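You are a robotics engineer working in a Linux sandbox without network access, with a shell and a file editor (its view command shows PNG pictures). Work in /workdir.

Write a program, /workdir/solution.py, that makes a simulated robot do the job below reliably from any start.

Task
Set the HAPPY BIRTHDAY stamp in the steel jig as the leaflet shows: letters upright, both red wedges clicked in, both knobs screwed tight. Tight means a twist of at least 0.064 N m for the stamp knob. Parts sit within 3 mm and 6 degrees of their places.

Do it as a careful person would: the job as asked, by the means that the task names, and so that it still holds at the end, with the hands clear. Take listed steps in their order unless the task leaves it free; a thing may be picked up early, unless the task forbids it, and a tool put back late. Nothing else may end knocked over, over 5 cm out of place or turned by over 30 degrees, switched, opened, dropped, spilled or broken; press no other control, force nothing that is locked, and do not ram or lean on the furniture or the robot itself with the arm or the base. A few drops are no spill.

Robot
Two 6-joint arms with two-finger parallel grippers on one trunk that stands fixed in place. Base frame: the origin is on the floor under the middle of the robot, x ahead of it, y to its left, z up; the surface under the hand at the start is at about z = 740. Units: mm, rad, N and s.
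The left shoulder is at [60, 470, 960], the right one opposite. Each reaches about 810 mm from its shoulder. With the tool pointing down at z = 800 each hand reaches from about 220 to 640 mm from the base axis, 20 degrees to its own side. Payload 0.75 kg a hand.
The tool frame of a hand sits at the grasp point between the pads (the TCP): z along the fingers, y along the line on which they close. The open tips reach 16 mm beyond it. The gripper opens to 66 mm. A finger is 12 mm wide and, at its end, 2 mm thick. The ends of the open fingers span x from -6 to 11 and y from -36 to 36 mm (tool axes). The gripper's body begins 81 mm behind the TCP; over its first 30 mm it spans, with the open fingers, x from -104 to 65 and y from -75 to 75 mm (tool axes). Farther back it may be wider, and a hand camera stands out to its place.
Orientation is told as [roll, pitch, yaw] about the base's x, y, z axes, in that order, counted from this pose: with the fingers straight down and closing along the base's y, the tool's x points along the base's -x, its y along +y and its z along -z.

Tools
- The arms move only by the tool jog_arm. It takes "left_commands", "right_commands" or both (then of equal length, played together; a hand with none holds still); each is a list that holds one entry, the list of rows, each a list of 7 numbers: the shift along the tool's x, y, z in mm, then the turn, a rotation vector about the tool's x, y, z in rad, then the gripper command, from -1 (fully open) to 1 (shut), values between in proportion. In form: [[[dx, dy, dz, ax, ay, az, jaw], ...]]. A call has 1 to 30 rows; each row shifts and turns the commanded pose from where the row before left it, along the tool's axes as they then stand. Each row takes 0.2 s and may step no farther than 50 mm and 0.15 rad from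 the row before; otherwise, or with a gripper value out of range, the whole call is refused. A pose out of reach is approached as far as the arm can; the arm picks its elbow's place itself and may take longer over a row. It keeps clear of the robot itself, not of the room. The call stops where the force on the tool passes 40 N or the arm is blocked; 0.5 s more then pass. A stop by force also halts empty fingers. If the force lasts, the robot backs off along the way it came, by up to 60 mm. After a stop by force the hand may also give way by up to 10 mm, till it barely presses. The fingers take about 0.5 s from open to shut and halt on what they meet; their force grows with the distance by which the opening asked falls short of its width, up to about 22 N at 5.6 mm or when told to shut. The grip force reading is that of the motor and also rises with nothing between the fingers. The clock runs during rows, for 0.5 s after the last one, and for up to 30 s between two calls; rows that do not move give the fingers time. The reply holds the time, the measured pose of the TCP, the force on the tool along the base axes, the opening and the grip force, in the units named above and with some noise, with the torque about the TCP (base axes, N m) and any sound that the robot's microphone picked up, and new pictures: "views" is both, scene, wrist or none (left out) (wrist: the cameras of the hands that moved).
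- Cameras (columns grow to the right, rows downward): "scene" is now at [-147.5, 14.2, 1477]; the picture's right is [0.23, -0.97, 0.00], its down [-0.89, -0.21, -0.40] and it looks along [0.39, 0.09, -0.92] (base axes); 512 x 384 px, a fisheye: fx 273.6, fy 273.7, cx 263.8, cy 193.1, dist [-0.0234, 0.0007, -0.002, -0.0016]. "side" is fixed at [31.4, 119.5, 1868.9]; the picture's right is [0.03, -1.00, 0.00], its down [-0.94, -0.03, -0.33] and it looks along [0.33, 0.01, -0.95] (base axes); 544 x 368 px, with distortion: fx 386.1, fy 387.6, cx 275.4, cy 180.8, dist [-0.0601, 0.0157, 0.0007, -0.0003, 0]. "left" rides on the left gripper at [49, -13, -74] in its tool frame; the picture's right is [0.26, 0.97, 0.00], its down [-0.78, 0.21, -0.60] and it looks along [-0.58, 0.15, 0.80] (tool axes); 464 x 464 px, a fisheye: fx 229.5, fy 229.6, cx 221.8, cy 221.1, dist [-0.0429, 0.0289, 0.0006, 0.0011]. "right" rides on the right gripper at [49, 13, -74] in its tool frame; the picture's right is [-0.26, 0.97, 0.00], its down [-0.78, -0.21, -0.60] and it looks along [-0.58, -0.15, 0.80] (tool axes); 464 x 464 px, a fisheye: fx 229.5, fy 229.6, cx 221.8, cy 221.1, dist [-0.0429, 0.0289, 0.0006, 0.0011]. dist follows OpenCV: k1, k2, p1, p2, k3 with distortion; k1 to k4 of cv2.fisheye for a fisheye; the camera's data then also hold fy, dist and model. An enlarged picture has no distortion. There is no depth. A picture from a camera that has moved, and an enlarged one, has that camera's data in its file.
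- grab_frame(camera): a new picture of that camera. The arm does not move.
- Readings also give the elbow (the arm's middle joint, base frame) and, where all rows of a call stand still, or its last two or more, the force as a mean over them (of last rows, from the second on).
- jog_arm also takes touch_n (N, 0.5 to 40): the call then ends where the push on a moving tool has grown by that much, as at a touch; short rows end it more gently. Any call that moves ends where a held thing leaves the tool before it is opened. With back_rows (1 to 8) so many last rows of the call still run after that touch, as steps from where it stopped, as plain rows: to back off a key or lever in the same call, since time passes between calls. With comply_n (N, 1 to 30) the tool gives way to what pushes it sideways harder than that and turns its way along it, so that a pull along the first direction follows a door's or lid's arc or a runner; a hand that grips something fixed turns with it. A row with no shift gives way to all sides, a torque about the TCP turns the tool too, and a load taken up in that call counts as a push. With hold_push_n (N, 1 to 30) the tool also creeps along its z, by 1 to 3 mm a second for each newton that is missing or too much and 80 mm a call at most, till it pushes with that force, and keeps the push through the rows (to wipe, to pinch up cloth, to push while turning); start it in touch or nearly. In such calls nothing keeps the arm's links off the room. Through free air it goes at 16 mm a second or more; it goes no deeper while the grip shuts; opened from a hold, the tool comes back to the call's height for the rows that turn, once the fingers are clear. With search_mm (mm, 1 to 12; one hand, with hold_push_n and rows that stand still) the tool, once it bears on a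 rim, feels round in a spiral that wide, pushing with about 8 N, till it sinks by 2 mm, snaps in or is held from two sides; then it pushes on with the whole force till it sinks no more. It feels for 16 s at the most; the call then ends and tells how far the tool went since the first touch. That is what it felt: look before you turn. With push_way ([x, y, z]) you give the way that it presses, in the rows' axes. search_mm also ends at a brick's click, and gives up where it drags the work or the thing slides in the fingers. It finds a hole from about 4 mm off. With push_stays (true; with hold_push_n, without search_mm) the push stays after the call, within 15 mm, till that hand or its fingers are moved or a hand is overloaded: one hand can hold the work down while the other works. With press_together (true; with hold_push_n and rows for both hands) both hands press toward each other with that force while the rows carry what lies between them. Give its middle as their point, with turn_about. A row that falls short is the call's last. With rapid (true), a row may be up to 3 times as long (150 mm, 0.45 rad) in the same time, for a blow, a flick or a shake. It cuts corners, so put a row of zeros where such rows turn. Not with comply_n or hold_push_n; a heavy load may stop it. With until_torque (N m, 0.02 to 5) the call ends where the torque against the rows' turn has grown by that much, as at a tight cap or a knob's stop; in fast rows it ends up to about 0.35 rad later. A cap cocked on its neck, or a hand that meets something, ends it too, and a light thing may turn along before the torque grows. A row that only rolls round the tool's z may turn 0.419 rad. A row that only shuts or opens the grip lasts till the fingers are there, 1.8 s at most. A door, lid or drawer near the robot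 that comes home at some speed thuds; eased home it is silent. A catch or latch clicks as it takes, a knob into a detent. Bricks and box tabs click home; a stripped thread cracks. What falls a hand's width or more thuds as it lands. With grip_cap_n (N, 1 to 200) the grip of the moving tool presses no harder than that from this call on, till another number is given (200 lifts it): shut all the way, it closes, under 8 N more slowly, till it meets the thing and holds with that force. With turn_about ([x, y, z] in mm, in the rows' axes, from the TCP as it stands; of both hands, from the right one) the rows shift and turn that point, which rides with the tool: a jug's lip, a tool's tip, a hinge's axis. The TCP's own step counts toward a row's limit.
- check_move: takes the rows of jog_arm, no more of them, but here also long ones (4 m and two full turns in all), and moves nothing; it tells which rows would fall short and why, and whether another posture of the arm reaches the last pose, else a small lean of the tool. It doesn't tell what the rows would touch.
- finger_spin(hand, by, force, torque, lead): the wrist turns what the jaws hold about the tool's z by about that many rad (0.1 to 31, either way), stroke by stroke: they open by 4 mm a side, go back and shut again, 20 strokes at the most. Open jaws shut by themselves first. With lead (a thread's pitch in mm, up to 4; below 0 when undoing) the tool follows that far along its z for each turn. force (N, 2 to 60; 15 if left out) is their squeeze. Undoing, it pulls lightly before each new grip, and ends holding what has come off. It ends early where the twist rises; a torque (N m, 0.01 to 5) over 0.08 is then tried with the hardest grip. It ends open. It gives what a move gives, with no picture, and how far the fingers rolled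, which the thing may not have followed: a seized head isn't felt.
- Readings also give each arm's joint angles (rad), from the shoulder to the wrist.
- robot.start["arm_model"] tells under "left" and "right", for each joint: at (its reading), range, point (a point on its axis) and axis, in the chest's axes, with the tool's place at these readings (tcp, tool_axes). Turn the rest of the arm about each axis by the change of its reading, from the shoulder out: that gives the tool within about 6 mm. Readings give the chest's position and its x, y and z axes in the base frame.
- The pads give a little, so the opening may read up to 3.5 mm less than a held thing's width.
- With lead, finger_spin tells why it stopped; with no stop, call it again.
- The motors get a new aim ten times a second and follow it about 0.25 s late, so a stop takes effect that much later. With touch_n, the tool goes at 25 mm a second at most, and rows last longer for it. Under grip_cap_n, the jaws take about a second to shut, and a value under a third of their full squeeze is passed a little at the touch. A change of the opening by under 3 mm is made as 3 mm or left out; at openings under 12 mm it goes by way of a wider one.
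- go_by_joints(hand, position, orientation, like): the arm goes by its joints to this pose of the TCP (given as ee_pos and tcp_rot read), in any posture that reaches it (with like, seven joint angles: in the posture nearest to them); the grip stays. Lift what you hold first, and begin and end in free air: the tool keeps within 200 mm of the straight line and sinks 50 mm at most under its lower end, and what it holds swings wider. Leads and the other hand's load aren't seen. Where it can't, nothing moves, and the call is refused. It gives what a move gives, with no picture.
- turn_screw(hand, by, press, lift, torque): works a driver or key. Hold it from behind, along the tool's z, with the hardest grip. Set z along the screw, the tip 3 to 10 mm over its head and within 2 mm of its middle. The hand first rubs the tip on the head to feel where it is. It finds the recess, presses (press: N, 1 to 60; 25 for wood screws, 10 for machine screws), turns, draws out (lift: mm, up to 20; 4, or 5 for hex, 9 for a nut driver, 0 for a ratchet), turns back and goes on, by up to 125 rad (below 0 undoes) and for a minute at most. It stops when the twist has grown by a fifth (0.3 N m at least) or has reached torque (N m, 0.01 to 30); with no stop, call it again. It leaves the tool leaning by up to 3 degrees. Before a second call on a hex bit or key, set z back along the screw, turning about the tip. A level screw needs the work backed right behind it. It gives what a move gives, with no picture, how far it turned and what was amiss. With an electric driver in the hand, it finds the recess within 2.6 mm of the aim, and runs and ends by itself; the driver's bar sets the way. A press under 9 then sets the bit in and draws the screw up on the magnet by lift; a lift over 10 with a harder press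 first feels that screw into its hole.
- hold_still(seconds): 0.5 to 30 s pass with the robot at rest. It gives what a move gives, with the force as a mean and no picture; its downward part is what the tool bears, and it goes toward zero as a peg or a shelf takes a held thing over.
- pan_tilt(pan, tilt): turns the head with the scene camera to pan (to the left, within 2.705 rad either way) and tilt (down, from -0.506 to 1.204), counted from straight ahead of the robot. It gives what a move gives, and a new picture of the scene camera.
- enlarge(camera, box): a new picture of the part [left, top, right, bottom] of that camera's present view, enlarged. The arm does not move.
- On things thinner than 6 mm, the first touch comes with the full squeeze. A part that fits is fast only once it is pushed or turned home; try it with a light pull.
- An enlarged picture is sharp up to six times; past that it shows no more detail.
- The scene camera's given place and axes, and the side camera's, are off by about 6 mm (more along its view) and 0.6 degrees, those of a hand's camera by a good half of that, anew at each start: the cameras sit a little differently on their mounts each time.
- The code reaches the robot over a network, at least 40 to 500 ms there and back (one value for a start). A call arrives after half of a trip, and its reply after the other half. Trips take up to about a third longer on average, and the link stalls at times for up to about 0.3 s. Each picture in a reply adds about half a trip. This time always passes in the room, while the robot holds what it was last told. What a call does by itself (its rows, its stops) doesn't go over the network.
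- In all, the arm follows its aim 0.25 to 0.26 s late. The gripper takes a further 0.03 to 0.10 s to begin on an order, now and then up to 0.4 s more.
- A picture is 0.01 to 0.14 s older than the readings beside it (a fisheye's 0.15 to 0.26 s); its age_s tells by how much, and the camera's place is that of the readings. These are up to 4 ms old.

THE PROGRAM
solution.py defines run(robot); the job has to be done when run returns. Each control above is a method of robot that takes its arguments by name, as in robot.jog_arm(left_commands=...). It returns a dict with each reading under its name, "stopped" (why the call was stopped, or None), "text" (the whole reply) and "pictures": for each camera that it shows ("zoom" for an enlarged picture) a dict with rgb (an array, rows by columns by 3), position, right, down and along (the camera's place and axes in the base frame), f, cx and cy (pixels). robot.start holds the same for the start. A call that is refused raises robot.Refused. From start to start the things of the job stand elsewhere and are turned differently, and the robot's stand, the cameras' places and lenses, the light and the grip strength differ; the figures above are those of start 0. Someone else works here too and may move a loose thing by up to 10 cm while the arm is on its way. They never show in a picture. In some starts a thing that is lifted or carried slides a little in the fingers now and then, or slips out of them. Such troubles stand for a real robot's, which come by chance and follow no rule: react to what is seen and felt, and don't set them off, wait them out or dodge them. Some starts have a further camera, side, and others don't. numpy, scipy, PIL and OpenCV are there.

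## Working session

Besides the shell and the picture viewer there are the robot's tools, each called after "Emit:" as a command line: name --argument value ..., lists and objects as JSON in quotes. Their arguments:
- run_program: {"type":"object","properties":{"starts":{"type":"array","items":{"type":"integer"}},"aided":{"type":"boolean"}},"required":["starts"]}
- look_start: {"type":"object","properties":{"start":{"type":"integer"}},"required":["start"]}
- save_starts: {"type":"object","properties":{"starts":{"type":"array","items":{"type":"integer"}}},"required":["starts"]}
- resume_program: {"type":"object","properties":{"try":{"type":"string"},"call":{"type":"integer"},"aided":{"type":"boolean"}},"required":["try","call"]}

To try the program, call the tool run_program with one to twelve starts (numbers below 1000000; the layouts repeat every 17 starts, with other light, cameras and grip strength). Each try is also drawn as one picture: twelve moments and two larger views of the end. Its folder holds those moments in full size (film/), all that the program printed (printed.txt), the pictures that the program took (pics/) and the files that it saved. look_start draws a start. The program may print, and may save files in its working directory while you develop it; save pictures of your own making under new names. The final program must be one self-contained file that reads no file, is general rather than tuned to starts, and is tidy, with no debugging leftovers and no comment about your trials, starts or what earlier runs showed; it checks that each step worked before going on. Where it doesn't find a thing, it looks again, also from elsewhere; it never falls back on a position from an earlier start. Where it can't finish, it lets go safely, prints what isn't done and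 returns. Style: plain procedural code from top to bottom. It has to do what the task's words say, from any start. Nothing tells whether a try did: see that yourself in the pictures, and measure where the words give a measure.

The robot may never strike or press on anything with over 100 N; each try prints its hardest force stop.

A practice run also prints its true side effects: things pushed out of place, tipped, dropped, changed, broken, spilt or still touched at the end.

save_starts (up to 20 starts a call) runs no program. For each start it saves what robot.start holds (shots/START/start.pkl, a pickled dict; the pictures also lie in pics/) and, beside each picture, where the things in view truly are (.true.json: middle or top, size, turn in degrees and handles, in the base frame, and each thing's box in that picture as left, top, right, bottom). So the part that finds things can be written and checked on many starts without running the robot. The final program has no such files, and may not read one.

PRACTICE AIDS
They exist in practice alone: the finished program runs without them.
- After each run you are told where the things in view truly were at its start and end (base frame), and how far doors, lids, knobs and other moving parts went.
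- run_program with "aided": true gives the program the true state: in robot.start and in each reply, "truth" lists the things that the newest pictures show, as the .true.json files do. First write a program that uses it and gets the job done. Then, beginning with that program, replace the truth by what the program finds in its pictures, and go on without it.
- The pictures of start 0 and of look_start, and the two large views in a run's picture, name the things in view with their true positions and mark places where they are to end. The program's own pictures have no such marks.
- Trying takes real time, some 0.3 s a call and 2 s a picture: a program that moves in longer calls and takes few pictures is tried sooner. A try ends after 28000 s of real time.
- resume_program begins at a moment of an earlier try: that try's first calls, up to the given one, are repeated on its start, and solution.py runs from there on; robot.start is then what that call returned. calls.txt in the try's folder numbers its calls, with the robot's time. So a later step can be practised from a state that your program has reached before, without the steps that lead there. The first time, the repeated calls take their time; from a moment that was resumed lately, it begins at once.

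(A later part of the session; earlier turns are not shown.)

```bash
cd /workdir && cat src/p7*.py src/p8*.py src/p9*.py
```

```text
# ---------------------------------------------------------------- keeping clear of things

def hand_balls(arm, opening):
    """Balls (x, y, z, radius) that cover a hand, in the tool's axes."""
    balls = [(55, -14 * arm.side, -83, 16), (35, 0, -102, 19), (-82, 0, -122, 31), (-45, 0, -112, 25),
             (0, 0, -135, 48), (0, 0, -175, 42), (0, 0, -205, 48)] + [(0, y, -97, 24) for y in range(-60, 61, 20)]
    for s in (-1, 1):
        for share in (0.02, 0.1, 0.2, 0.32, 0.46, 0.62, 0.8, 1):
            (left, right), (inner, outer), z = (tip + share * np.subtract(root, tip) for tip, root in FINGER)
            radius, y = (outer - inner) / 2, s * (opening + inner + outer) / 2
            balls += [(x, y, z, radius) for x in np.linspace(left + 0.6 * radius, right - 0.6 * radius, 4)]
        balls += [(x, s * (opening / 2 + 12), z, 13) for x in (-9, 16) for z in (-34, -50, -66)]
    return np.array(balls)


def load_balls(kind, hold):
    points = kind.shape.points[::len(kind.shape.points) // 80]
    return np.c_[carry(hold, points), np.zeros(len(points))]


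def boxes_of(things):
    return [(thing.pose @ place, half, rounding) for thing in things for place, half, rounding in thing.kind.boxes]


def obstacles(cell, *but):
    """Boxes (pose, half sizes, rounding) for table, walls, the robot's deck, the next table and the things."""
    (_, right), (back, left) = cell.bounds
    room = [((0, -2000, 0), (2000, 2000, TABLE)), ((0, -2000, 0), (2000, right, 2000)),
            ((back, -2000, 0), (2000, 2000, 2000)), ((-500, -700, 0), (182, 700, 835)), ((0, left, 0), (2000, 2000, 860))]
    return ([(rigid(np.add(low, high) / 2), np.subtract(high, low) / 2, 0.0) for low, high in room]
            + boxes_of([thing for thing in cell.things if thing not in but]))


def clearance(poses, balls, boxes, enough):
    """For each pose, the gap between balls that ride on it and the nearest box, up to what is enough."""
    gaps = np.full(len(poses), float(enough))
    centres = carry(poses, balls[:, :3]).reshape(-1, 3)
    radii, owners = np.tile(balls[:, 3], len(poses)), np.repeat(np.arange(len(poses)), len(balls))
    low, high = (np.ascontiguousarray(centres.T + s * (radii + enough)) for s in (-1, 1))
    for pose, half, rounding in boxes if len(poses) else ():
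        middle, extent = origin(pose)[:, None], np.abs(pose[:3, :3]) @ half[:, None]
        near = np.flatnonzero(((low < middle + extent) & (high > middle - extent)).all(0))
        beyond = np.abs((centres[near] - origin(pose)) @ pose[:3, :3]) - half + rounding
        distance = norm(np.maximum(beyond, 0), axis=1) + np.minimum(beyond.max(1), 0) - rounding
        np.minimum.at(gaps, owners[near], distance - radii[near])
    return gaps


FOREARM_BALLS = np.array([(0, 0, z, 45) for z in range(0, 300, 50)], float)


def arm_clearance(arm, joints, opening, boxes, enough, load=np.zeros((0, 4))):
    _, forearm, tool = links(arm, joints)
    return np.minimum(clearance(tool, np.vstack([hand_balls(arm, opening), load]), boxes, enough),
                      clearance(forearm, FOREARM_BALLS, boxes, enough))


def strain(joints):
    """A cost that grows as a joint nears the end of its range, and is infinite beyond it."""
    slack = np.nan_to_num(np.minimum(joints - JOINT_LOW, JOINT_HIGH - joints), nan=-1).min(-1)
    return np.where(slack > 0, np.exp(-slack / 0.12), np.inf)


def sweep(arm, start, end):
    """Joint angles evenly on the way from one set to another, a row apart.

    An arm that is nearly straight goes slowly, because its joints' friction then reads as a large force.
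    """
    tools = tool_at(arm, np.linspace(start, end, 11))
    changes = inv(tools[:-1]) @ tools[1:]
    rows = 10 * max(norm(origin(changes), axis=1).max() / 36, norm(turn_of(changes), axis=1).max() / 0.135)
    rows = max(rows, np.abs(end - start).max() / 0.25) * np.interp(min(start[2], end[2]), (0.9, 1.3), (3, 1))
    return np.linspace(start, end, 2 + int(rows))[1:]


def parking(arm):
    return joints_for(arm, rigid((250, 480 * arm.side, 1000)) @ DOWN)


def travel(cell, arm, tool):
    """Go to a pose through free air, in an arc as high as it takes. The other arm is parked first."""
    goal, start = joints_for(arm, tool), arm.joints
    if not np.isfinite(goal).all():
        raise Trouble(f'a place is out of the {arm.name} arm\'s reach')
    if np.abs(goal - parking(arm)).max() > 0.01:
        park(cell, *[other for other in cell.arms if other is not arm])
    boxes = obstacles(cell, arm.load)
    load = load_balls(arm.load.kind, arm.hold) if arm.load else np.zeros((0, 4))
    opening = max(arm.opening, arm.width)
    ends = arm_clearance(arm, np.array([start, goal]), opening, boxes, 25, load)
    best = (-np.inf, None)
    for middle, lift in itertools.product(([], [parking(arm)]), (0.05, 0.12, 0.22, 0.35)):
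        up = np.array([0, -lift, 0, 0, 0, 0])
        stops = [start, start + up, *middle, goal + up, goal]
        legs = [sweep(arm, *leg) for leg in zip(stops, stops[1:])]
        gaps = [arm_clearance(arm, leg, opening, boxes, 25, load).min() for leg in legs]
        room = min(gaps[0] - (ends[0] - 25), *gaps[1:-1], gaps[-1] - (ends[1] - 25))
        best = max(best, (room, legs), key=lambda route: route[0])
        if room > 22:
            break
    if best[0] < 8:
        raise Trouble(f'the {arm.name} arm has no free way')
    follow(cell, arm, np.vstack([start, *best[1]]))


def park(cell, *arms):
    for arm in arms:
        if not arm.parked:
            travel(cell, arm, tool_at(arm, parking(arm)))
            arm.parked = True


# ---------------------------------------------------------------- taking pictures

def enlarged(cell, camera, view, points):
    """An enlarged picture of the part of a camera's whole view that holds these points."""
    pixels, size = project(view, points), np.array(view.rgb.shape[1::-1])
    low, high = np.clip(pixels.min(0), 0, size - 40), np.clip(pixels.max(0), 40, size)
    box = [int(value) for value in (*low, *np.maximum(high, low + 40))]
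    return view_of(cell.robot.enlarge(camera=camera, box=box)['pictures']['zoom'])


def head_view(cell):
    """A sharp view of the whole table, with the arms out of the way."""
    park(cell, *cell.arms)
    whole = view_of(cell.robot.grab_frame(camera='scene')['pictures']['scene'])
    tiles = [enlarged(cell, 'scene', whole, block((x - 155, x + 155), (y - 180, y + 180), (TABLE,)))
             for x in (350, 640) for y in (300, -40, -380)]
    view = stitch(whole, tiles)
    view.pose = cell.head_error @ view.pose
    view.tint = table_tint([view])
    return view


def hand_view(cell, arm, points):
    """An enlarged view of these points by a hand's camera, with the camera's true pose."""
    arm.lens.pose = arm.tool @ arm.mount
    nominal = arm.read @ arm.nominal_mount
    view = enlarged(cell, arm.name, arm.lens, points)
    locate(arm, rigid(origin(view.pose) - origin(nominal)) @ arm.read)
    view.pose, view.tint = arm.lens.pose @ inv(nominal) @ view.pose, arm.tint
    return view


def around(centre, reach):
    return centre + reach * np.vstack([np.eye(3), -np.eye(3)])


# ---------------------------------------------------------------- calibration

def finger_outline(opening):
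    """A model of the open fingers' outline as the hand's camera sees it."""
    (tip_xs, root_xs), (tip_ys, root_ys), (tip_z, root_z) = FINGER
    points, ways = [], []
    for s in (-1, 1):
        inner, outer, inner_root, outer_root = s * (opening / 2 + np.array([*tip_ys, *root_ys]))
        back = np.array([tip_xs[0], inner, tip_z])
        for a, b, count in ((back, (tip_xs[1], inner, tip_z), 12), (back, (root_xs[0], inner_root, root_z), 20),
                            (np.array([tip_xs[1], outer, tip_z]), (16.1, outer_root, root_z), 20)):
            points += list(np.linspace(a, b, count + 2)[1:-1])
            ways += [unit(b - a)] * count
    facing = np.tile(unit(X - Z), (len(points), 1))
    return Record(faces=[], points=np.array(points), ways=np.array(ways), first=facing, second=facing,
                  sharp=np.ones(len(points), bool), middle=np.array([48.0, 0, -74]))


def finger_sightings(arm, shots):
    """The open fingers' tips in the tool's axes, and the directions in which the hand's camera sees them."""
    views = [Record(**{**vars(view), 'pose': arm.mount}) for view, _ in shots]
    tool, share = fit(views, finger_outline(arm.width), np.eye(4), (3, 1.5, 1.5, 0.3, 0.3, 0.3), arm.mount)
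    points = block(FINGER[0][0], (-arm.width / 2, arm.width / 2), FINGER[2][:1])[:4 * (share > 0.7)]
    return points, unit(carry(inv(arm.mount) @ tool, points))


def calibration_tour(cell, arm, marks, count):
    """Joint angles as unlike as can be, well clear of everything, from which the hand sees several marks."""
    random = np.random.default_rng(1).uniform
    places = random((260, -40, 845), (620, 520, 930), (3000, 3)) * (1, arm.side, 1)
    spin, lean, roll = random((0, 0, 0), (360, 50, 360), (3000, 3)).T * DEG
    joints = joints_for(arm, rigid(places) @ about(Z, spin) @ about(Y, lean) @ about(Z, roll) @ DOWN)
    joints = joints[strain(joints) < 0.5]
    cameras = tool_at(arm, joints) @ arm.mount
    sights = marks - origin(cameras)[:, None]
    ahead = (unit(sights) * cameras[:, None, :3, 2]).sum(2)
    shown = ((norm(sights, axis=2) < 330) & (ahead > 0.68) & (unit(sights)[..., 2] < -0.5)).sum(1)
    free = arm_clearance(arm, joints, WIDE_OPEN, obstacles(cell), 60) > 55
    joints = joints[free & (shown >= min(4, np.sort(shown * free)[-8 * count]))]
    scaled, chosen = joints / joints.std(0), [0]
    while len(chosen) < count:
        chosen.append(norm(scaled[:, None] - scaled[chosen], axis=2).min(1).argmax())
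    tour = [arm.joints]
    while chosen:
        tour.append(joints[chosen.pop(np.abs(joints[chosen] - tour[-1]).max(1).argmin())])
    return tour[1:]


def sightings(view, stamps, reach):
    """Which of the stamps' tops a view shows, and in which directions of the camera's own axes."""
    numbers, ways = [], []
    for number, stamp in enumerate(stamps):
        top = carry(stamp.pose, STAMP_HEIGHT * Z)
        sight = top - origin(view.pose)
        if in_picture(view, project(view, top), 15) and norm(sight) < 1.6 * view.focal[0] and unit(sight)[2] < -0.4:
            scores = likeness(view, stamp.pose, [stamp.sign], reach)[0]
            if scores[1:-1, 1:-1].max() >= max(scores.max(), 0.72):
                numbers.append(number)
                ways.append(unit(carry(inv(view.pose) @ stamp.pose, peak_of(scores) + STAMP_HEIGHT * Z)))
    return np.array(numbers, int), np.reshape(ways, (-1, 3))


HEAD_SPREAD = np.array([7, 7, 9, 0.012, 0.012, 0.012])
ARM_SPREAD = np.array([0.015] * 3 + [0.05] * 3 + [3, 3, 6] + [0.008] * 3 + [3, 1.5, 0.7])


def adjust(cell, head, shots, fingers, stamps, reach):
    """Find the head camera's pose, the arms' errors and the stamps' places that best agree with the pictures.

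    An arm's errors are its joint offsets, its camera's pose on the mount and the shift of its shoulder.
    Returns the smaller of the two arms' counts of sightings that agree with the result.
    """
    nominal = inv(cell.head_error) @ head.pose
    tops = np.array([carry(stamp.pose, STAMP_HEIGHT * Z) for stamp in stamps])
    from_head, from_hands = sightings(head, stamps, 4), []
    for arm, taken in zip(cell.arms, shots):
        rows = []
        for shot, (view, joints) in enumerate(taken):
            view.pose = tool_at(arm, joints + arm.offsets) @ arm.mount
            rows += [(shot, number, *way) for number, way in zip(*sightings(view, stamps, reach))]
        rows = np.reshape(rows, (-1, 5))
        from_hands.append((np.array([joints for _, joints in taken]), *rows[:, :2].T.astype(int), rows[:, 2:]))

    def unpack(x):
        arms = [Record(offsets=values[:6], mount=arm.nominal_mount @ rigid(values[6:9], values[9:12]),
                       shoulder=arm.nominal_shoulder + values[12:])
                for arm, values in zip(cell.arms, x[6:36].reshape(2, -1) * ARM_SPREAD)]
        shifts = np.c_[30 * x[36:].reshape(-1, 2), np.zeros(len(stamps))]
        return nominal @ rigid(*(x[:6] * HEAD_SPREAD).reshape(2, 3)), arms, shifts

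    def errors(x):
        camera, arms, shifts = unpack(x)
        parts = [(unit(carry(inv(camera), (tops + shifts)[from_head[0]])) - from_head[1]) / 0.0004]
        for arm, (joints, shot, number, ways) in zip(arms, from_hands):
            back = inv(tool_at(arm, joints + arm.offsets) @ arm.mount)[shot]
            parts.append((unit(carry(back, (tops + shifts)[number, None])[:, 0]) - ways) / 0.0015)
        return parts + [(unit(carry(inv(arm.mount), points)) - ways) / 0.001 for arm, (points, ways) in zip(arms, fingers)]

    x = np.zeros(36 + 2 * len(stamps))
    for scale in (30, 8, 3, 1.5):
        for _ in range(2):
            weights = [1 / np.hypot(1, norm(part, axis=1, keepdims=True) / scale) for part in errors(x)]
            x = least_squares(lambda y: np.r_[np.vstack([w * e for w, e in zip(weights, errors(y))]).ravel(), y],
                              x, max_nfev=3).x
    head.pose, arms, shifts = unpack(x)
    cell.head_error = head.pose @ inv(nominal)
    for arm, found in zip(cell.arms, arms):
        vars(arm).update(vars(found))
        locate(arm, arm.read)
    for stamp, shift in zip(stamps, shifts):
        stamp.pose = rigid(shift) @ stamp.pose
    return min((norm(part, axis=1) < 3).sum() for part in errors(x)[1:3])


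def calibrate(cell):
    """Let both hands look at the stamps from many sides, and work out where cameras and tools truly are."""
    note(cell, cell.robot.pan_tilt(pan=0.0, tilt=0.87))
    head = head_view(cell)
    cell.bounds = table_bounds(head)
    cell.things = survey(head, cell.bounds, [])
    stamps = [thing for thing in cell.things if thing.sign and upright(thing)]
    if len(stamps) < 8:
        raise Trouble('too few stamps can be read to calibrate by')
    marks = np.array([carry(stamp.pose, STAMP_HEIGHT * Z) for stamp in stamps])
    shots = []
    for arm in cell.arms:
        shots.append([])
        for joints in calibration_tour(cell, arm, marks, 12):
            travel(cell, arm, tool_at(arm, joints))
            view = view_of(cell.robot.grab_frame(camera=arm.name)['pictures'][arm.name])
            shots[-1].append((view, read_joints(arm, view.pose @ inv(arm.nominal_mount))))
        arm.tint = table_tint([view for view, _ in shots[-1]])
    adjust(cell, head, shots, [], stamps, 50)
    for reach in (12, 4):
        fingers = [finger_sightings(arm, taken) for arm, taken in zip(cell.arms, shots)]
        agreeing = adjust(cell, head, shots, fingers, stamps, reach)
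    if agreeing < 25:
        raise Trouble('the calibration does not agree with the pictures')
    park(cell, *cell.arms)
    cell.bounds, cell.things = table_bounds(head), []


# ---------------------------------------------------------------- planning how to get a part to its place

JAW_GAP = 4.5
MOVE_COST = 2.0


def hover(tool):
    """The pose above a grasp at which the fingertips clear everything on the table."""
    return raised(tool, np.maximum(TABLE + 60 - carry(tool, FINGERTIP)[..., 2], 25))


def grasp_costs(arm, kind, poses, boxes, gap):
    """The cost of each grasp of a part at each of these poses: by reach alone, or with boxes by room as well."""
    slopes = np.einsum('...i,gij->...gj', poses[..., 2, :3], kind.grasps[:, :3, :3])
    usable = np.nonzero((slopes[..., 2] < -np.cos(58 * DEG)) & (np.abs(slopes[..., 1]) < 0.52))
    tools, widths = poses[usable[:-1]] @ kind.grasps[usable[-1]], kind.widths[usable[-1]]
    joints = joints_for(arm, tools)
    cost = 2 * strain(joints) + 1.5 * (1 + tools[:, 2, 2]) + 4 * np.abs(tools[:, 2, 1])
    for width in np.unique(widths[np.isfinite(cost)]) if boxes else ():
        chosen = np.flatnonzero(np.isfinite(cost) & (widths == width))
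        above = joints_for(arm, hover(tools[chosen]))
        fine = np.isfinite(strain(above)) & (np.abs(above - joints[chosen]).max(1) < 0.6)
        gaps = np.zeros(len(chosen))
        gaps[fine] = np.minimum(arm_clearance(arm, joints[chosen[fine]], width + 2 * gap, boxes, 15),
                                arm_clearance(arm, above[fine], WIDE_OPEN, boxes, 20) - 5)
        cost[chosen] += np.where(gaps > 1, 4 * np.exp(-gaps / 2.5), np.inf)
    costs = np.full(slopes.shape[:-1], np.inf, np.float32)
    costs[usable] = cost
    return costs


def hold_costs(cell, kind, poses, boxes=None, gap=JAW_GAP):
    """Costs by pose, twin and hold. A hold is an arm with a grasp in which the fingers touch with their tips alone."""
    snug = np.zeros(len(kind.grasps))
    for width in np.unique(kind.widths):
        room = clearance(kind.grasps[kind.widths == width], hand_balls(cell.arms[1], width + 4), kind.boxes, 5)
        snug[kind.widths == width] = np.where(room > 1, 0, np.inf)
    return np.concatenate([grasp_costs(arm, kind, poses[:, None] @ kind.twins, boxes, gap) + snug.astype(np.float32)
                           for arm in cell.arms], 2)


def pick_costs(cell, thing, boxes):
    """The ways to take a part up: costs by skew, twin and hold, and for each skew the part's pose and the jaws' gap.

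    The jaws may close somewhat askew on a part that is hard to reach, which turns it square to them.
    """
    ways = []
    for skew in np.array([0] if thing.kind is FRAME else [0, -10, 10, -20, 20, -28, 28]) * DEG:
        if not ways or ways[0][0].min() > 2:
            pose, gap = rigid(middle_of(thing), skew * Z) @ rigid(-middle_of(thing)) @ thing.pose, JAW_GAP + 12 * abs(skew)
            ways.append((hold_costs(cell, thing.kind, pose[None], boxes, gap)[0] + 9 * abs(skew), pose, gap))
    return [np.array(column) for column in zip(*ways)]


def stages_for(cell, thing, rests=None):
    """Some free places on the table where a part can be put down to be gripped anew, and a cost for each."""
    (_, right), (back, left) = cell.bounds
    taken = np.ones((500, 800), np.uint8)
    taken[110:int(back / 2), int(right / 2) + 400:int(left / 2) + 400] = 0
    for pose, half, _ in boxes_of([other for other in cell.things if other is not thing]):
        corners = carry(pose, block(*zip(-half, half)))[:, 1::-1] / 2 + (400, 0)
        cv2.fillConvexPoly(taken, cv2.convexHull(np.rint(corners).astype(np.int32)), 1)
    room = 2 * ndimage.distance_transform_edt(1 - taken).astype(np.float32)
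    random, count = cell.random, 12000
    places = rigid(random.uniform((240, -560, TABLE), (600, 420, TABLE), (count, 3)),
                   np.multiply.outer(random.uniform(0, 2 * np.pi, count), Z))
    rests = np.array(rests or thing.kind.rests[:-1] or thing.kind.rests)
    chosen = random.integers(0, len(rests), count)
    poses = places @ rests[chosen]
    gaps = sample(room, carry(poses, load_balls(thing.kind, np.eye(4))[:, :3])[..., 1::-1] / 2 + (400, 0)).min(1)
    costs = (np.where(gaps > 8, 2 * np.exp(-gaps / 20), np.inf) + 0.5 * (chosen > 0)
             + norm(origin(places)[:, :2] - (320, -60), axis=1) / 500)
    order = np.argsort(costs + random.uniform(0, 6, count))[:2400 // max(len(thing.kind.twins), 8)]
    order = order[np.isfinite(costs[order])]
    return poses[order], costs[order]


def cheapest_chain(costs, tolls, ends):
    """The cost of the cheapest way from the first state to one of the last few, and its (hold, next state) moves.

    Costs are by state and by hold; a move needs one hold at both of its ends.
    """
    reached = np.where(np.arange(len(costs)) == 0, 0, np.inf)
    layers, best = [], (np.inf, [])
    while len(layers) < 4 and reached.min() + MOVE_COST < best[0]:
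        picks = reached[:, None] + costs
        places = picks.min(0) + costs
        layers.append((picks.argmin(0), places.argmin(1)))
        reached = places.min(1) + tolls + MOVE_COST
        state = len(costs) - ends + reached[-ends:].argmin()
        if reached[state] < best[0]:
            best = (reached[state], [])
            for sources, holds in layers[::-1]:
                best[1].insert(0, (holds[state], state))
                state = sources[holds[state]]
        reached[0] = reached[-ends:] = np.inf
    return best


def plan_move(cell, thing, goal=None, extra=0.0):
    """The first move of the best way to get a part to its goal, or else to any free place; None if there is none.

    Extra is a further cost at the goal for each arm and grasp. In the move, `approach` is the tool's pose in the
    part's axes before the jaws close, `grasp` the same after, and `target` the pose to put the part in.
    """
    kind, others = thing.kind, obstacles(cell, thing)
    picks, sources, gaps = pick_costs(cell, thing, others)
    picks += cell.random.uniform(0, max(cell.failures - 1, 0), picks.shape[-1] // 6).repeat(6)
    poses, tolls, total, chain = np.zeros((0, 4, 4)), np.zeros(1), np.inf, []
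    costs = np.zeros((0, *picks.shape[1:]), np.float32)
    if goal is not None:
        poses, tolls = goal[None], np.zeros(2)
        costs = hold_costs(cell, kind, poses, others) + np.float32(np.ravel(extra))
        total, chain = cheapest_chain(np.vstack([picks.min((0, 1)), costs.min(1)]), tolls, 1)
    if total > 2 * MOVE_COST + 2.5 and np.isfinite(picks).any():
        stages, fees = stages_for(cell, thing)
        ends, checked = len(poses) or len(stages), {len(stages)}
        poses, tolls = np.vstack([stages, poses]), np.insert(tolls, 1, fees)
        costs = np.vstack([hold_costs(cell, kind, stages), costs])
        least = np.vstack([picks.min((0, 1)), costs.min(1)])
        while ends:
            total, chain = cheapest_chain(least, tolls, ends)
            doubtful = [state - 1 for _, state in chain if state - 1 not in checked]
            if not doubtful:
                break
            costs[doubtful] = hold_costs(cell, kind, poses[doubtful], others)
            least[1:][doubtful] = costs[doubtful].min(1)
            least[1:][np.setdiff1d(range(len(poses)), [*checked, *doubtful])] += 0.1
            checked.update(doubtful)
    if not chain:
        return None
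    hold, state = chain[0]
    side, number = divmod(hold, len(kind.grasps))
    skew, twin = divmod(picks[..., hold].argmin(), len(kind.twins))
    return Record(thing=thing, arm=cell.arms[side], grasp=kind.grasps[number], width=kind.widths[number],
                  gap=gaps[skew], last=len(chain) == 1, cost=total,
                  approach=inv(thing.pose) @ sources[skew] @ kind.twins[twin] @ kind.grasps[number],
                  target=poses[state - 1] @ kind.twins[costs[state - 1, :, hold].argmin()])
```

```bash
cd /workdir && cat src/pa*.py src/pb*.py
```

```text
# ---------------------------------------------------------------- measuring with a hand's camera

def finger_solids(side):
    (tip_xs, root_xs), (tip_ys, root_ys), (tip_z, root_z) = FINGER
    root = block(root_xs, side * np.array(root_ys), (root_z,))
    return [np.vstack([root, end]) for end in (block(tip_xs, side * np.array(tip_ys), (tip_z,)),
                                               block((-22, 33), (9 * side, 26 * side), (-62,)))]


FINGER_FACES = {side: [faces_of(solid) for solid in finger_solids(side)] for side in (-1, 1)}
ON_TABLE = (3, 3, 1, 0.4, 0.4, 5)
IN_HAND = (2, 0.4, 2, 0.7, 5, 0.7)


def apart(thing, other):
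    return norm(middle_of(thing) - middle_of(other))


def end_for_end(thing):
    middle = thing.kind.shape.middle
    return thing.pose @ rigid(middle, np.pi * X) @ rigid(-middle)


def screens_near(cell, thing):
    return [(faces, other.pose, 0.3) for other in cell.things for faces in other.kind.shape.faces
            if other is not thing and not other.doubtful
            and apart(thing, other) < thing.kind.radius + other.kind.radius + 40]


def measure(cell, arm, view, thing, spread, axes=None):
    """Fit a thing's pose in a hand's view. Keeps it and returns the share of edges found if that is enough, else 0."""
    screens = [(faces, arm.tool @ rigid(side * arm.width / 2 * Y), 0.7)
               for side, solids in FINGER_FACES.items() for faces in solids]
    pose, share = fit([view], thing.kind.shape, thing.pose, spread, axes, screens + screens_near(cell, thing))
    if share < 0.4:
        return 0.0
    thing.pose = pose
    if thing is arm.load:
        arm.hold = inv(arm.tool) @ pose
    return share


def view_on(cell, arm, thing):
    return hand_view(cell, arm, around(middle_of(thing), min(thing.kind.radius + 18, 90)))


def misread(view, thing):
    """Whether a view shows a stamp to have another sign, or to be turned another way, than it was taken to."""
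    seen = thing_of(thing.kind, thing.pose)
    if thing.sign is None or not identify(view, seen, 2, 90) or seen.lead < 0.07:
        return False
    return seen.sign != thing.sign or (seen.sign != FLOWER and seen.pose[:3, 0] @ thing.pose[:3, 0] < 0.5)


def doubt(thing, reason):
    """Mark a part as one to be looked for anew, and give the trouble that this is."""
    thing.set, thing.doubtful, thing.examined = False, True, False
    return Trouble(f'the {thing.kind.name} {reason}')


def confirm(cell, arm, thing):
    """Measure a part before it is gripped, and make sure that it lies as the plan took it to."""
    view = view_on(cell, arm, thing)
    spread = np.multiply(ON_TABLE, (1, 1, 1, 1, 1, 0.3) if thing.kind is FRAME else 1)
    share = measure(cell, arm, view, thing, spread)
    if thing.kind is WEDGE and not thing.examined:
        pose, thing.pose = thing.pose, end_for_end(thing)
        reversed_share, red = measure(cell, arm, view, thing, spread), colours_in(view)['red']
        first, second = (silhouette(view, WEDGE.shape.solids, trial) > 0 for trial in (pose, thing.pose))
        if reversed_share > max(share + 2 * ((second != red).sum() - (first != red).sum()) / first.sum(), 0.6):
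            thing.examined = True
            raise Trouble('the wedge lies the other way round')
        thing.pose = pose
    if share < (0.4 if thing.examined else 0.55) or misread(view, thing):
        raise doubt(thing, 'is not as it was seen')


def see_load(cell, arm, view):
    """Measure how the hand holds its load."""
    spread = np.multiply(IN_HAND, (1, 1, 1, 1, 0.4, 1) if arm.load.kind is FRAME else 1)
    share = 0.0
    for width in (1, 3):
        before = arm.hold
        found = measure(cell, arm, view, arm.load, width * spread, arm.tool)
        arm.hold, share = (arm.hold, found) if found > share + 0.1 else (before, share)
        arm.load.pose = arm.tool @ arm.hold
        if share > 0.8:
            break
    return share


def check_load(cell, arm, view=None):
    if arm.width < 8:
        raise Trouble(f'the {arm.load.kind.name} has slipped out of the fingers')
    if not see_load(cell, arm, view or view_on(cell, arm, arm.load)):
        raise Trouble(f'the {arm.load.kind.name} is not seen between the fingers')


def slants():
    """Many turns of a hand that points more or less down."""
    spin, lean, roll = np.random.default_rng(2).uniform(0, (360, 60, 360), (2500, 3)).T * DEG
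    return about(Z, spin) @ about(Y, lean) @ about(Z, roll) @ DOWN


def go_to_best(cell, tools, costs):
    """Take an open hand to the cheapest of these poses that has room to spare. Returns its arm and the pose."""
    choices = []
    for arm in cell.arms:
        joints = joints_for(arm, tools)
        totals = costs + strain(joints) + 0.3 * arm.parked
        best = [k for k in np.argsort(totals)[:300] if np.isfinite(totals[k])]
        gaps = arm_clearance(arm, joints[best], WIDE_OPEN, obstacles(cell), 13)
        choices += [(totals[k], arm, tools[k]) for k, gap in zip(best, gaps) if gap > 12]
    if not choices:
        raise Trouble('no hand can get to a place')
    _, arm, tool = min(choices, key=lambda choice: choice[0])
    arm.opening = WIDE_OPEN
    travel(cell, arm, tool)
    return arm, tool


def look_at(cell, point, way, distance, reach):
    """A view of what is within reach of a point, by a hand that is a distance off and sees it from about this way."""
    tools = rigid(point) @ slants() @ rigid(-distance * Z)
    sights = unit(carry(tools, (49, 0, -74)) - point)
    arm, _ = go_to_best(cell, tools, 4 * norm(sights - unit(way), axis=1))
    return hand_view(cell, arm, around(point, reach))


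# ---------------------------------------------------------------- picking up and putting down

def take(cell, move):
    """Look at a part from above it, grip it and lift it."""
    arm, thing = move.arm, move.thing
    arm.opening = WIDE_OPEN
    travel(cell, arm, hover(thing.pose @ move.approach))
    confirm(cell, arm, thing)
    tool = thing.pose @ move.approach
    lift = max(TABLE + 3 - carry(tool, block(FINGER[0][0], (-15, 15), FINGER[2][:1]))[:, 2].min(), 0)
    tool = raised(tool, lift)
    thing.examined = False
    set_jaws(cell, arm, min(move.width + 2 * move.gap, WIDE_OPEN))
    glide(cell, arm, hover(tool), raised(tool, 18))
    settle(cell, arm, raised(tool, 9), 2.0)
    settle(cell, arm, tool, 1.3)
    set_jaws(cell, arm, 0.0)
    if not -4.5 < arm.width - move.width < move.gap:
        raise doubt(thing, 'is not between the fingers')
    arm.load, arm.hold = thing, rigid(-lift * tool[2, :3]) @ inv(move.grasp)
    glide(cell, arm, hover(tool))
    check_load(cell, arm)


def rise(cell, arm):
    """Lift a hand that is low down straight up, as far as the arm can."""
    if carry(arm.goal, FINGERTIP)[2] < TABLE + 70:
        way = line(arm.goal, hover(arm.goal), 8)
        glide(cell, arm, *way[np.isfinite(joints_for(arm, way)).all(1)][-1:], touching=True)


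def let_go(cell, arm, gap=JAW_GAP, pressing=True):
    """Open the jaws and lift the hand clear."""
    if pressing:
        ease(cell, arm)
    arm.load = None
    set_jaws(cell, arm, min(arm.width + 2 + 2 * gap, WIDE_OPEN) if arm.opening == 0 else arm.opening)
    rise(cell, arm)
    set_jaws(cell, arm, WIDE_OPEN)


def check_room(cell, arm, pose):
    """Make sure that the hand, as it now holds its load, can put it in a pose."""
    joints = joints_for(arm, (pose @ inv(arm.hold))[None])
    if not np.isfinite(joints).all() or arm_clearance(arm, joints, arm.width + 6, obstacles(cell, arm.load), 1) < -1.5:
        raise Trouble(f'the {arm.load.kind.name} has shifted too far in the fingers')


def set_down(cell, arm, target):
    thing, tool = arm.load, target @ inv(arm.hold)
    glide(cell, arm, hover(tool), raised(tool, 8))
    settle(cell, arm, raised(tool, 3), 2.0)
    glide(cell, arm, raised(tool, -2))
    let_go(cell, arm, pressing=False)
    thing.pose = target


def put_down(cell, arm, target):
    travel(cell, arm, hover(target @ inv(arm.hold)))
    check_load(cell, arm)
    check_room(cell, arm, target)
    set_down(cell, arm, target)


def put_aside(cell, arm):
    """Put the load down at any free place, however it is held."""
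    thing = arm.load
    see_load(cell, arm, view_on(cell, arm, thing))
    as_held = Record(grasps=inv(arm.hold)[None], widths=np.array([arm.width + 1]))
    for rests in (None, [resting(thing.kind.shape, thing.pose)]):
        stages, fees = stages_for(cell, thing, rests)
        poses = stages[:, None] @ thing.kind.twins
        costs = grasp_costs(arm, as_held, poses, obstacles(cell, thing), JAW_GAP)[..., 0] + fees[:, None]
        if np.isfinite(costs).any():
            target = poses.reshape(-1, 4, 4)[costs.argmin()]
            travel(cell, arm, hover(target @ inv(arm.hold)))
            return set_down(cell, arm, target)
    raise Trouble(f'there is no place to put the {thing.kind.name} down')


def free_hands(cell):
    """After a trouble, leave both hands empty, open and clear of things."""
    for arm in cell.arms:
        if arm.load:
            ease(cell, arm)
            rise(cell, arm)
            if arm.width > 8:
                put_aside(cell, arm)
            else:
                cell.things.remove(arm.load)
        if arm.opening < WIDE_OPEN:
            let_go(cell, arm)


def make_room(cell, thing):
    """Move the loose neighbour away that most hinders the gripping of a part."""
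    def free_without(*others):
        return np.isfinite(pick_costs(cell, thing, obstacles(cell, thing, *others))[0]).any()

    def rank(other):
        return apart(thing, other) + 150 * (other.sign in cell.homes) + 200 * (not free_without(other))

    near = [other for other in loose(cell) if other is not thing and not other.doubtful and apart(thing, other) < 150]
    if free_without(*near) and not free_without():
        for other in sorted(near, key=rank):
            move = plan_move(cell, other)
            if move:
                cell.shifted.add(other.sign)
                take(cell, move)
                return put_down(cell, move.arm, move.target)
    raise doubt(thing, 'cannot be brought to its place')


def bring(cell, parts, goal=None, extra=0.0):
    """Get the handiest of some parts into the hand that can put it in a goal, or else in any free place.

    It goes by way of the table if need be. Returns that arm and the pose to put the part in.
    """
    for _ in range(7):
        moves = [move for move in (plan_move(cell, thing, goal, extra) for thing in parts) if move]
        if not moves:
            make_room(cell, parts[0])
            continue
        move = min(moves, key=lambda move: move.cost)
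        take(cell, move)
        if move.last:
            return move.arm, move.target
        put_down(cell, move.arm, move.target)
        parts = [move.thing]
    raise Trouble(f'there is no way to bring the {parts[0].kind.name}')


# ---------------------------------------------------------------- keeping track of the parts

ROWS = {SLOT_MIDDLE: FLOWER + 'HAPPY' + FLOWER, -SLOT_MIDDLE: 'BIRTHDAY'}
PARTS = Counter([('stamp', sign) for row in ROWS.values() for sign in row]
                + [(name, None) for name in ('frame', 'wedge', 'wedge', 'knob', 'knob')])


def loose(cell):
    return [thing for thing in cell.things if not thing.set and thing.kind not in (JIG, LEAFLET)]


def lacking(cell):
    """The names of the parts, and of the spare stamps, that are not accounted for."""
    wanted = PARTS + Counter(('stamp', sign) for sign in cell.homes)
    found = Counter((thing.kind.name, thing.sign) for thing in cell.things if not thing.doubtful)
    return {name for name, _ in wanted - found}


def near_jig(cell, thing, margin):
    """Whether a part comes within a margin of the jig, seen from above."""
    corners = carry(inv(cell.jig.pose) @ thing.pose, thing.kind.shape.corners)
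    return thing.kind is not FRAME and (np.abs(corners[:, :2]) < (127 + margin, 53 + margin)).all(1).any()


def alike(thing, other):
    return thing.kind.name == other.kind.name and apart(thing, other) < thing.kind.radius / 2


def look_again(cell):
    """Survey the table with the head camera, keeping what the hands have found out about parts that lie as before.

    Returns the parts that are gone from their places, and those that are at new ones.
    """
    earlier = loose(cell)
    known = [thing for thing in cell.things if thing not in earlier]
    cell.things = known + survey(head_view(cell), cell.bounds, known)
    cell.jig = next((thing for thing in cell.things if thing.kind is JIG), None)
    if cell.jig is None:
        raise Trouble('the jig is not found')
    found, gone = loose(cell), []
    for thing in found:
        thing.doubtful = near_jig(cell, thing, 0) or thing.kind in STAMPS and not (thing.sign and upright(thing))
    for old in earlier:
        same = [thing for thing in found if alike(old, thing)]
        if same:
            same[0].doubtful |= old.doubtful
            if old.examined:
                vars(same[0]).update(vars(old))
        elif old.doubtful and near_jig(cell, old, 0):
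            cell.things.append(old)
        else:
            gone.append(old)
    return gone, [thing for thing in found if earlier and not any(alike(old, thing) for old in earlier)]


def scan(cell, spot):
    """The unknown things that a hand's camera shows round a spot on the table."""
    view = look_at(cell, spot, Z, 170, 150)
    for arm, side in itertools.product([arm for arm in cell.arms if not arm.parked], (-1, 1)):
        fingers = silhouette(view, finger_solids(side), arm.tool @ rigid(side * arm.width / 2 * Y))
        view.rgb = np.where(cv2.dilate(fingers, np.ones((15, 15), np.uint8))[..., None], 255, view.rgb)
    found = survey(view, np.clip([spot[:2] - 150, spot[:2] + 150], *cell.bounds), cell.things)
    for thing in found:
        thing.doubtful = True
    return found


def unclaimed(cell, view, thing):
    """Where a view shows a part's colour, apart from the other parts that are known."""
    mask = colours_in(view)[{'frame': 'teal', 'wedge': 'red'}.get(thing.kind.name, 'wood')]
    for other in cell.things:
        if other is not thing and not other.doubtful and other.kind not in (JIG, FRAME, LEAFLET):
            claim(view, mask, other)
    return mask.astype(np.float32)


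def pose_in(cell, views, thing):
    """The kind and pose of a part, however it lies, that best fit some views, and the merit of that fit.

    The merit is the share of its edges that are found. It is more if a stamp's top can be read, and less if the
    part's colour is lacking or it sinks into anything fixed.
    """
    middle, screens, fixed = middle_of(thing), screens_near(cell, thing), obstacles(cell, *loose(cell))
    masks = [unclaimed(cell, view, thing) for view in views]

    def coloured(layers, points):
        return np.mean([sample(layer, project(view, points)) for view, layer in zip(views, layers)], 0)

    def merit(kind, pose, share):
        sunk = -clearance(pose[None], load_balls(kind, np.eye(4)), fixed, 0)[0]
        inner = carry(pose, 0.6 * kind.shape.points + 0.4 * kind.shape.middle)[None]
        legible = kind in STAMPS and any(identify(view, thing_of(kind, pose), 2, 90) for view in views)
        return share + 0.2 * legible - max(0.5 - coloured(masks, inner).mean(), 0) - 0.04 * max(sunk - 2, 0)

    if thing.kind is not FRAME:
        places = middle + level_grid(*[np.arange(-24, 25, 3)] * 2, 0).reshape(-1, 1, 3)
        places = places + np.multiply.outer(np.arange(-15, 37, 3), Z)
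        blurred = [cv2.GaussianBlur(mask, (0, 0), 10 * view.focal[0] / norm(middle - origin(view.pose)))
                   for view, mask in zip(views, masks)]
        middle = places.reshape(-1, 3)[(coloured(blurred, places) - norm(places - middle, axis=2) / 600).argmax()]
    turns = rigid(middle, GUESSES[:150, 3:] * (0.08 if thing.kind is FRAME else 1.4)) @ rigid(-origin(thing.pose))
    yaws = rigid((*middle[:2], TABLE), np.multiply.outer(np.arange(0, 360, 20) * DEG, Z))
    trials = [(thing.kind, thing.pose)]
    for kind in STAMPS if thing.kind in STAMPS else [thing.kind]:
        trials += [(kind, pose) for pose in turns @ thing.pose @ rigid(-kind.shape.middle)]
        trials += [(kind, yaw @ rest) for yaw in yaws for rest in kind.rests]
    for spread, keep in ((4, 20), (3, 6), (1.5, 1)):
        spread = np.repeat([spread, spread * 60 / thing.kind.radius], 3)
        fits = [(kind, *fit(views, kind.shape, pose, spread, None, screens)) for kind, pose, *_ in trials]
        trials = sorted(((*found[:2], merit(*found)) for found in fits), key=lambda trial: -trial[2])[:keep]
    return trials[0]


def read_stamp(cell, stamp, views):
    """Read a stamp that may have its top at either end. Unread, it is taken to have its top at the lower end."""
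    stamp.sign, stamp.lead = None, 0.0
    for closer in (False, False, True, True):
        way = stamp.pose[:3, 2]
        if closer and way[2] > -0.5:
            views = [look_at(cell, carry(stamp.pose, STAMP_HEIGHT * Z), way + 0.7 * Z, 70, 35)]
        if any([identify(view, stamp, 2, 90) for view in views]):
            return
        stamp.pose = end_for_end(stamp)
    if stamp.pose[2, 2] > 0:
        stamp.pose = end_for_end(stamp)


def examine(cell, thing):
    """Look closely at a part from two sides, and strike it off if it is not there. A stamp on its face is turned up."""
    for _ in range(3):
        side = cell.random.uniform(0, 2 * np.pi)
        views = [look_at(cell, middle_of(thing), carry(about(Z, side + turn), (0.55, 0, 1)), 50 + thing.kind.radius,
                         thing.kind.radius + 30) for turn in (0, np.pi)]
        thing.kind, thing.pose, merit = pose_in(cell, views, thing)
        twice = any(apart(thing, other) < 8 for other in cell.things if other is not thing and not other.doubtful
                    and other.kind.name == thing.kind.name)
        if merit < 0.5 or twice:
            return cell.things.remove(thing)
        thing.doubtful, thing.examined = False, True
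        if thing.kind in STAMPS:
            read_stamp(cell, thing, views)
        if thing.sign or thing.kind not in STAMPS:
            return
        thing.doubtful = True
        put_down(cell, *bring(cell, [thing]))


def take_stock(cell):
    """Account for all parts: by the head camera, then by the hands' cameras. What has fallen on the jig is taken off."""
    gone, new = look_again(cell)
    for thing in new if lacking(cell) else ():
        thing.doubtful = True
    spots = [(*middle_of(thing)[:2], TABLE) for thing in new + gone + [cell.jig]]
    spots += list(level_grid((330, 600), range(-480, 500, 240), TABLE).reshape(-1, 3))
    while lacking(cell):
        unsure = [thing for thing in loose(cell) if thing.kind.name in lacking(cell) and not thing.examined
                  and (thing.doubtful or not spots)]
        if unsure:
            examine(cell, min(unsure, key=lambda thing: thing.lead))
        elif spots:
            cell.things += scan(cell, np.array(spots.pop(0)))
        else:
            break
    cell.things = [thing for thing in cell.things if not (thing.doubtful and near_jig(cell, thing, 0))]
    for thing in loose(cell):
        if thing.sign and ('stamp', thing.sign) not in PARTS and upright(thing):
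            cell.homes.setdefault(thing.sign, thing.pose)
        if near_jig(cell, thing, -1):
            put_down(cell, *bring(cell, [thing]))
    cell.unsure = False


def find(cell, name, sign=None):
    """The loose parts of this name and sign."""
    if cell.unsure:
        take_stock(cell)
    parts = [thing for thing in loose(cell) if (thing.kind.name, thing.sign) == (name, sign) and not thing.doubtful]
    if not parts:
        raise Trouble(f'no {name} {sign} is found' if sign else f'no {name} is found')
    return parts
```

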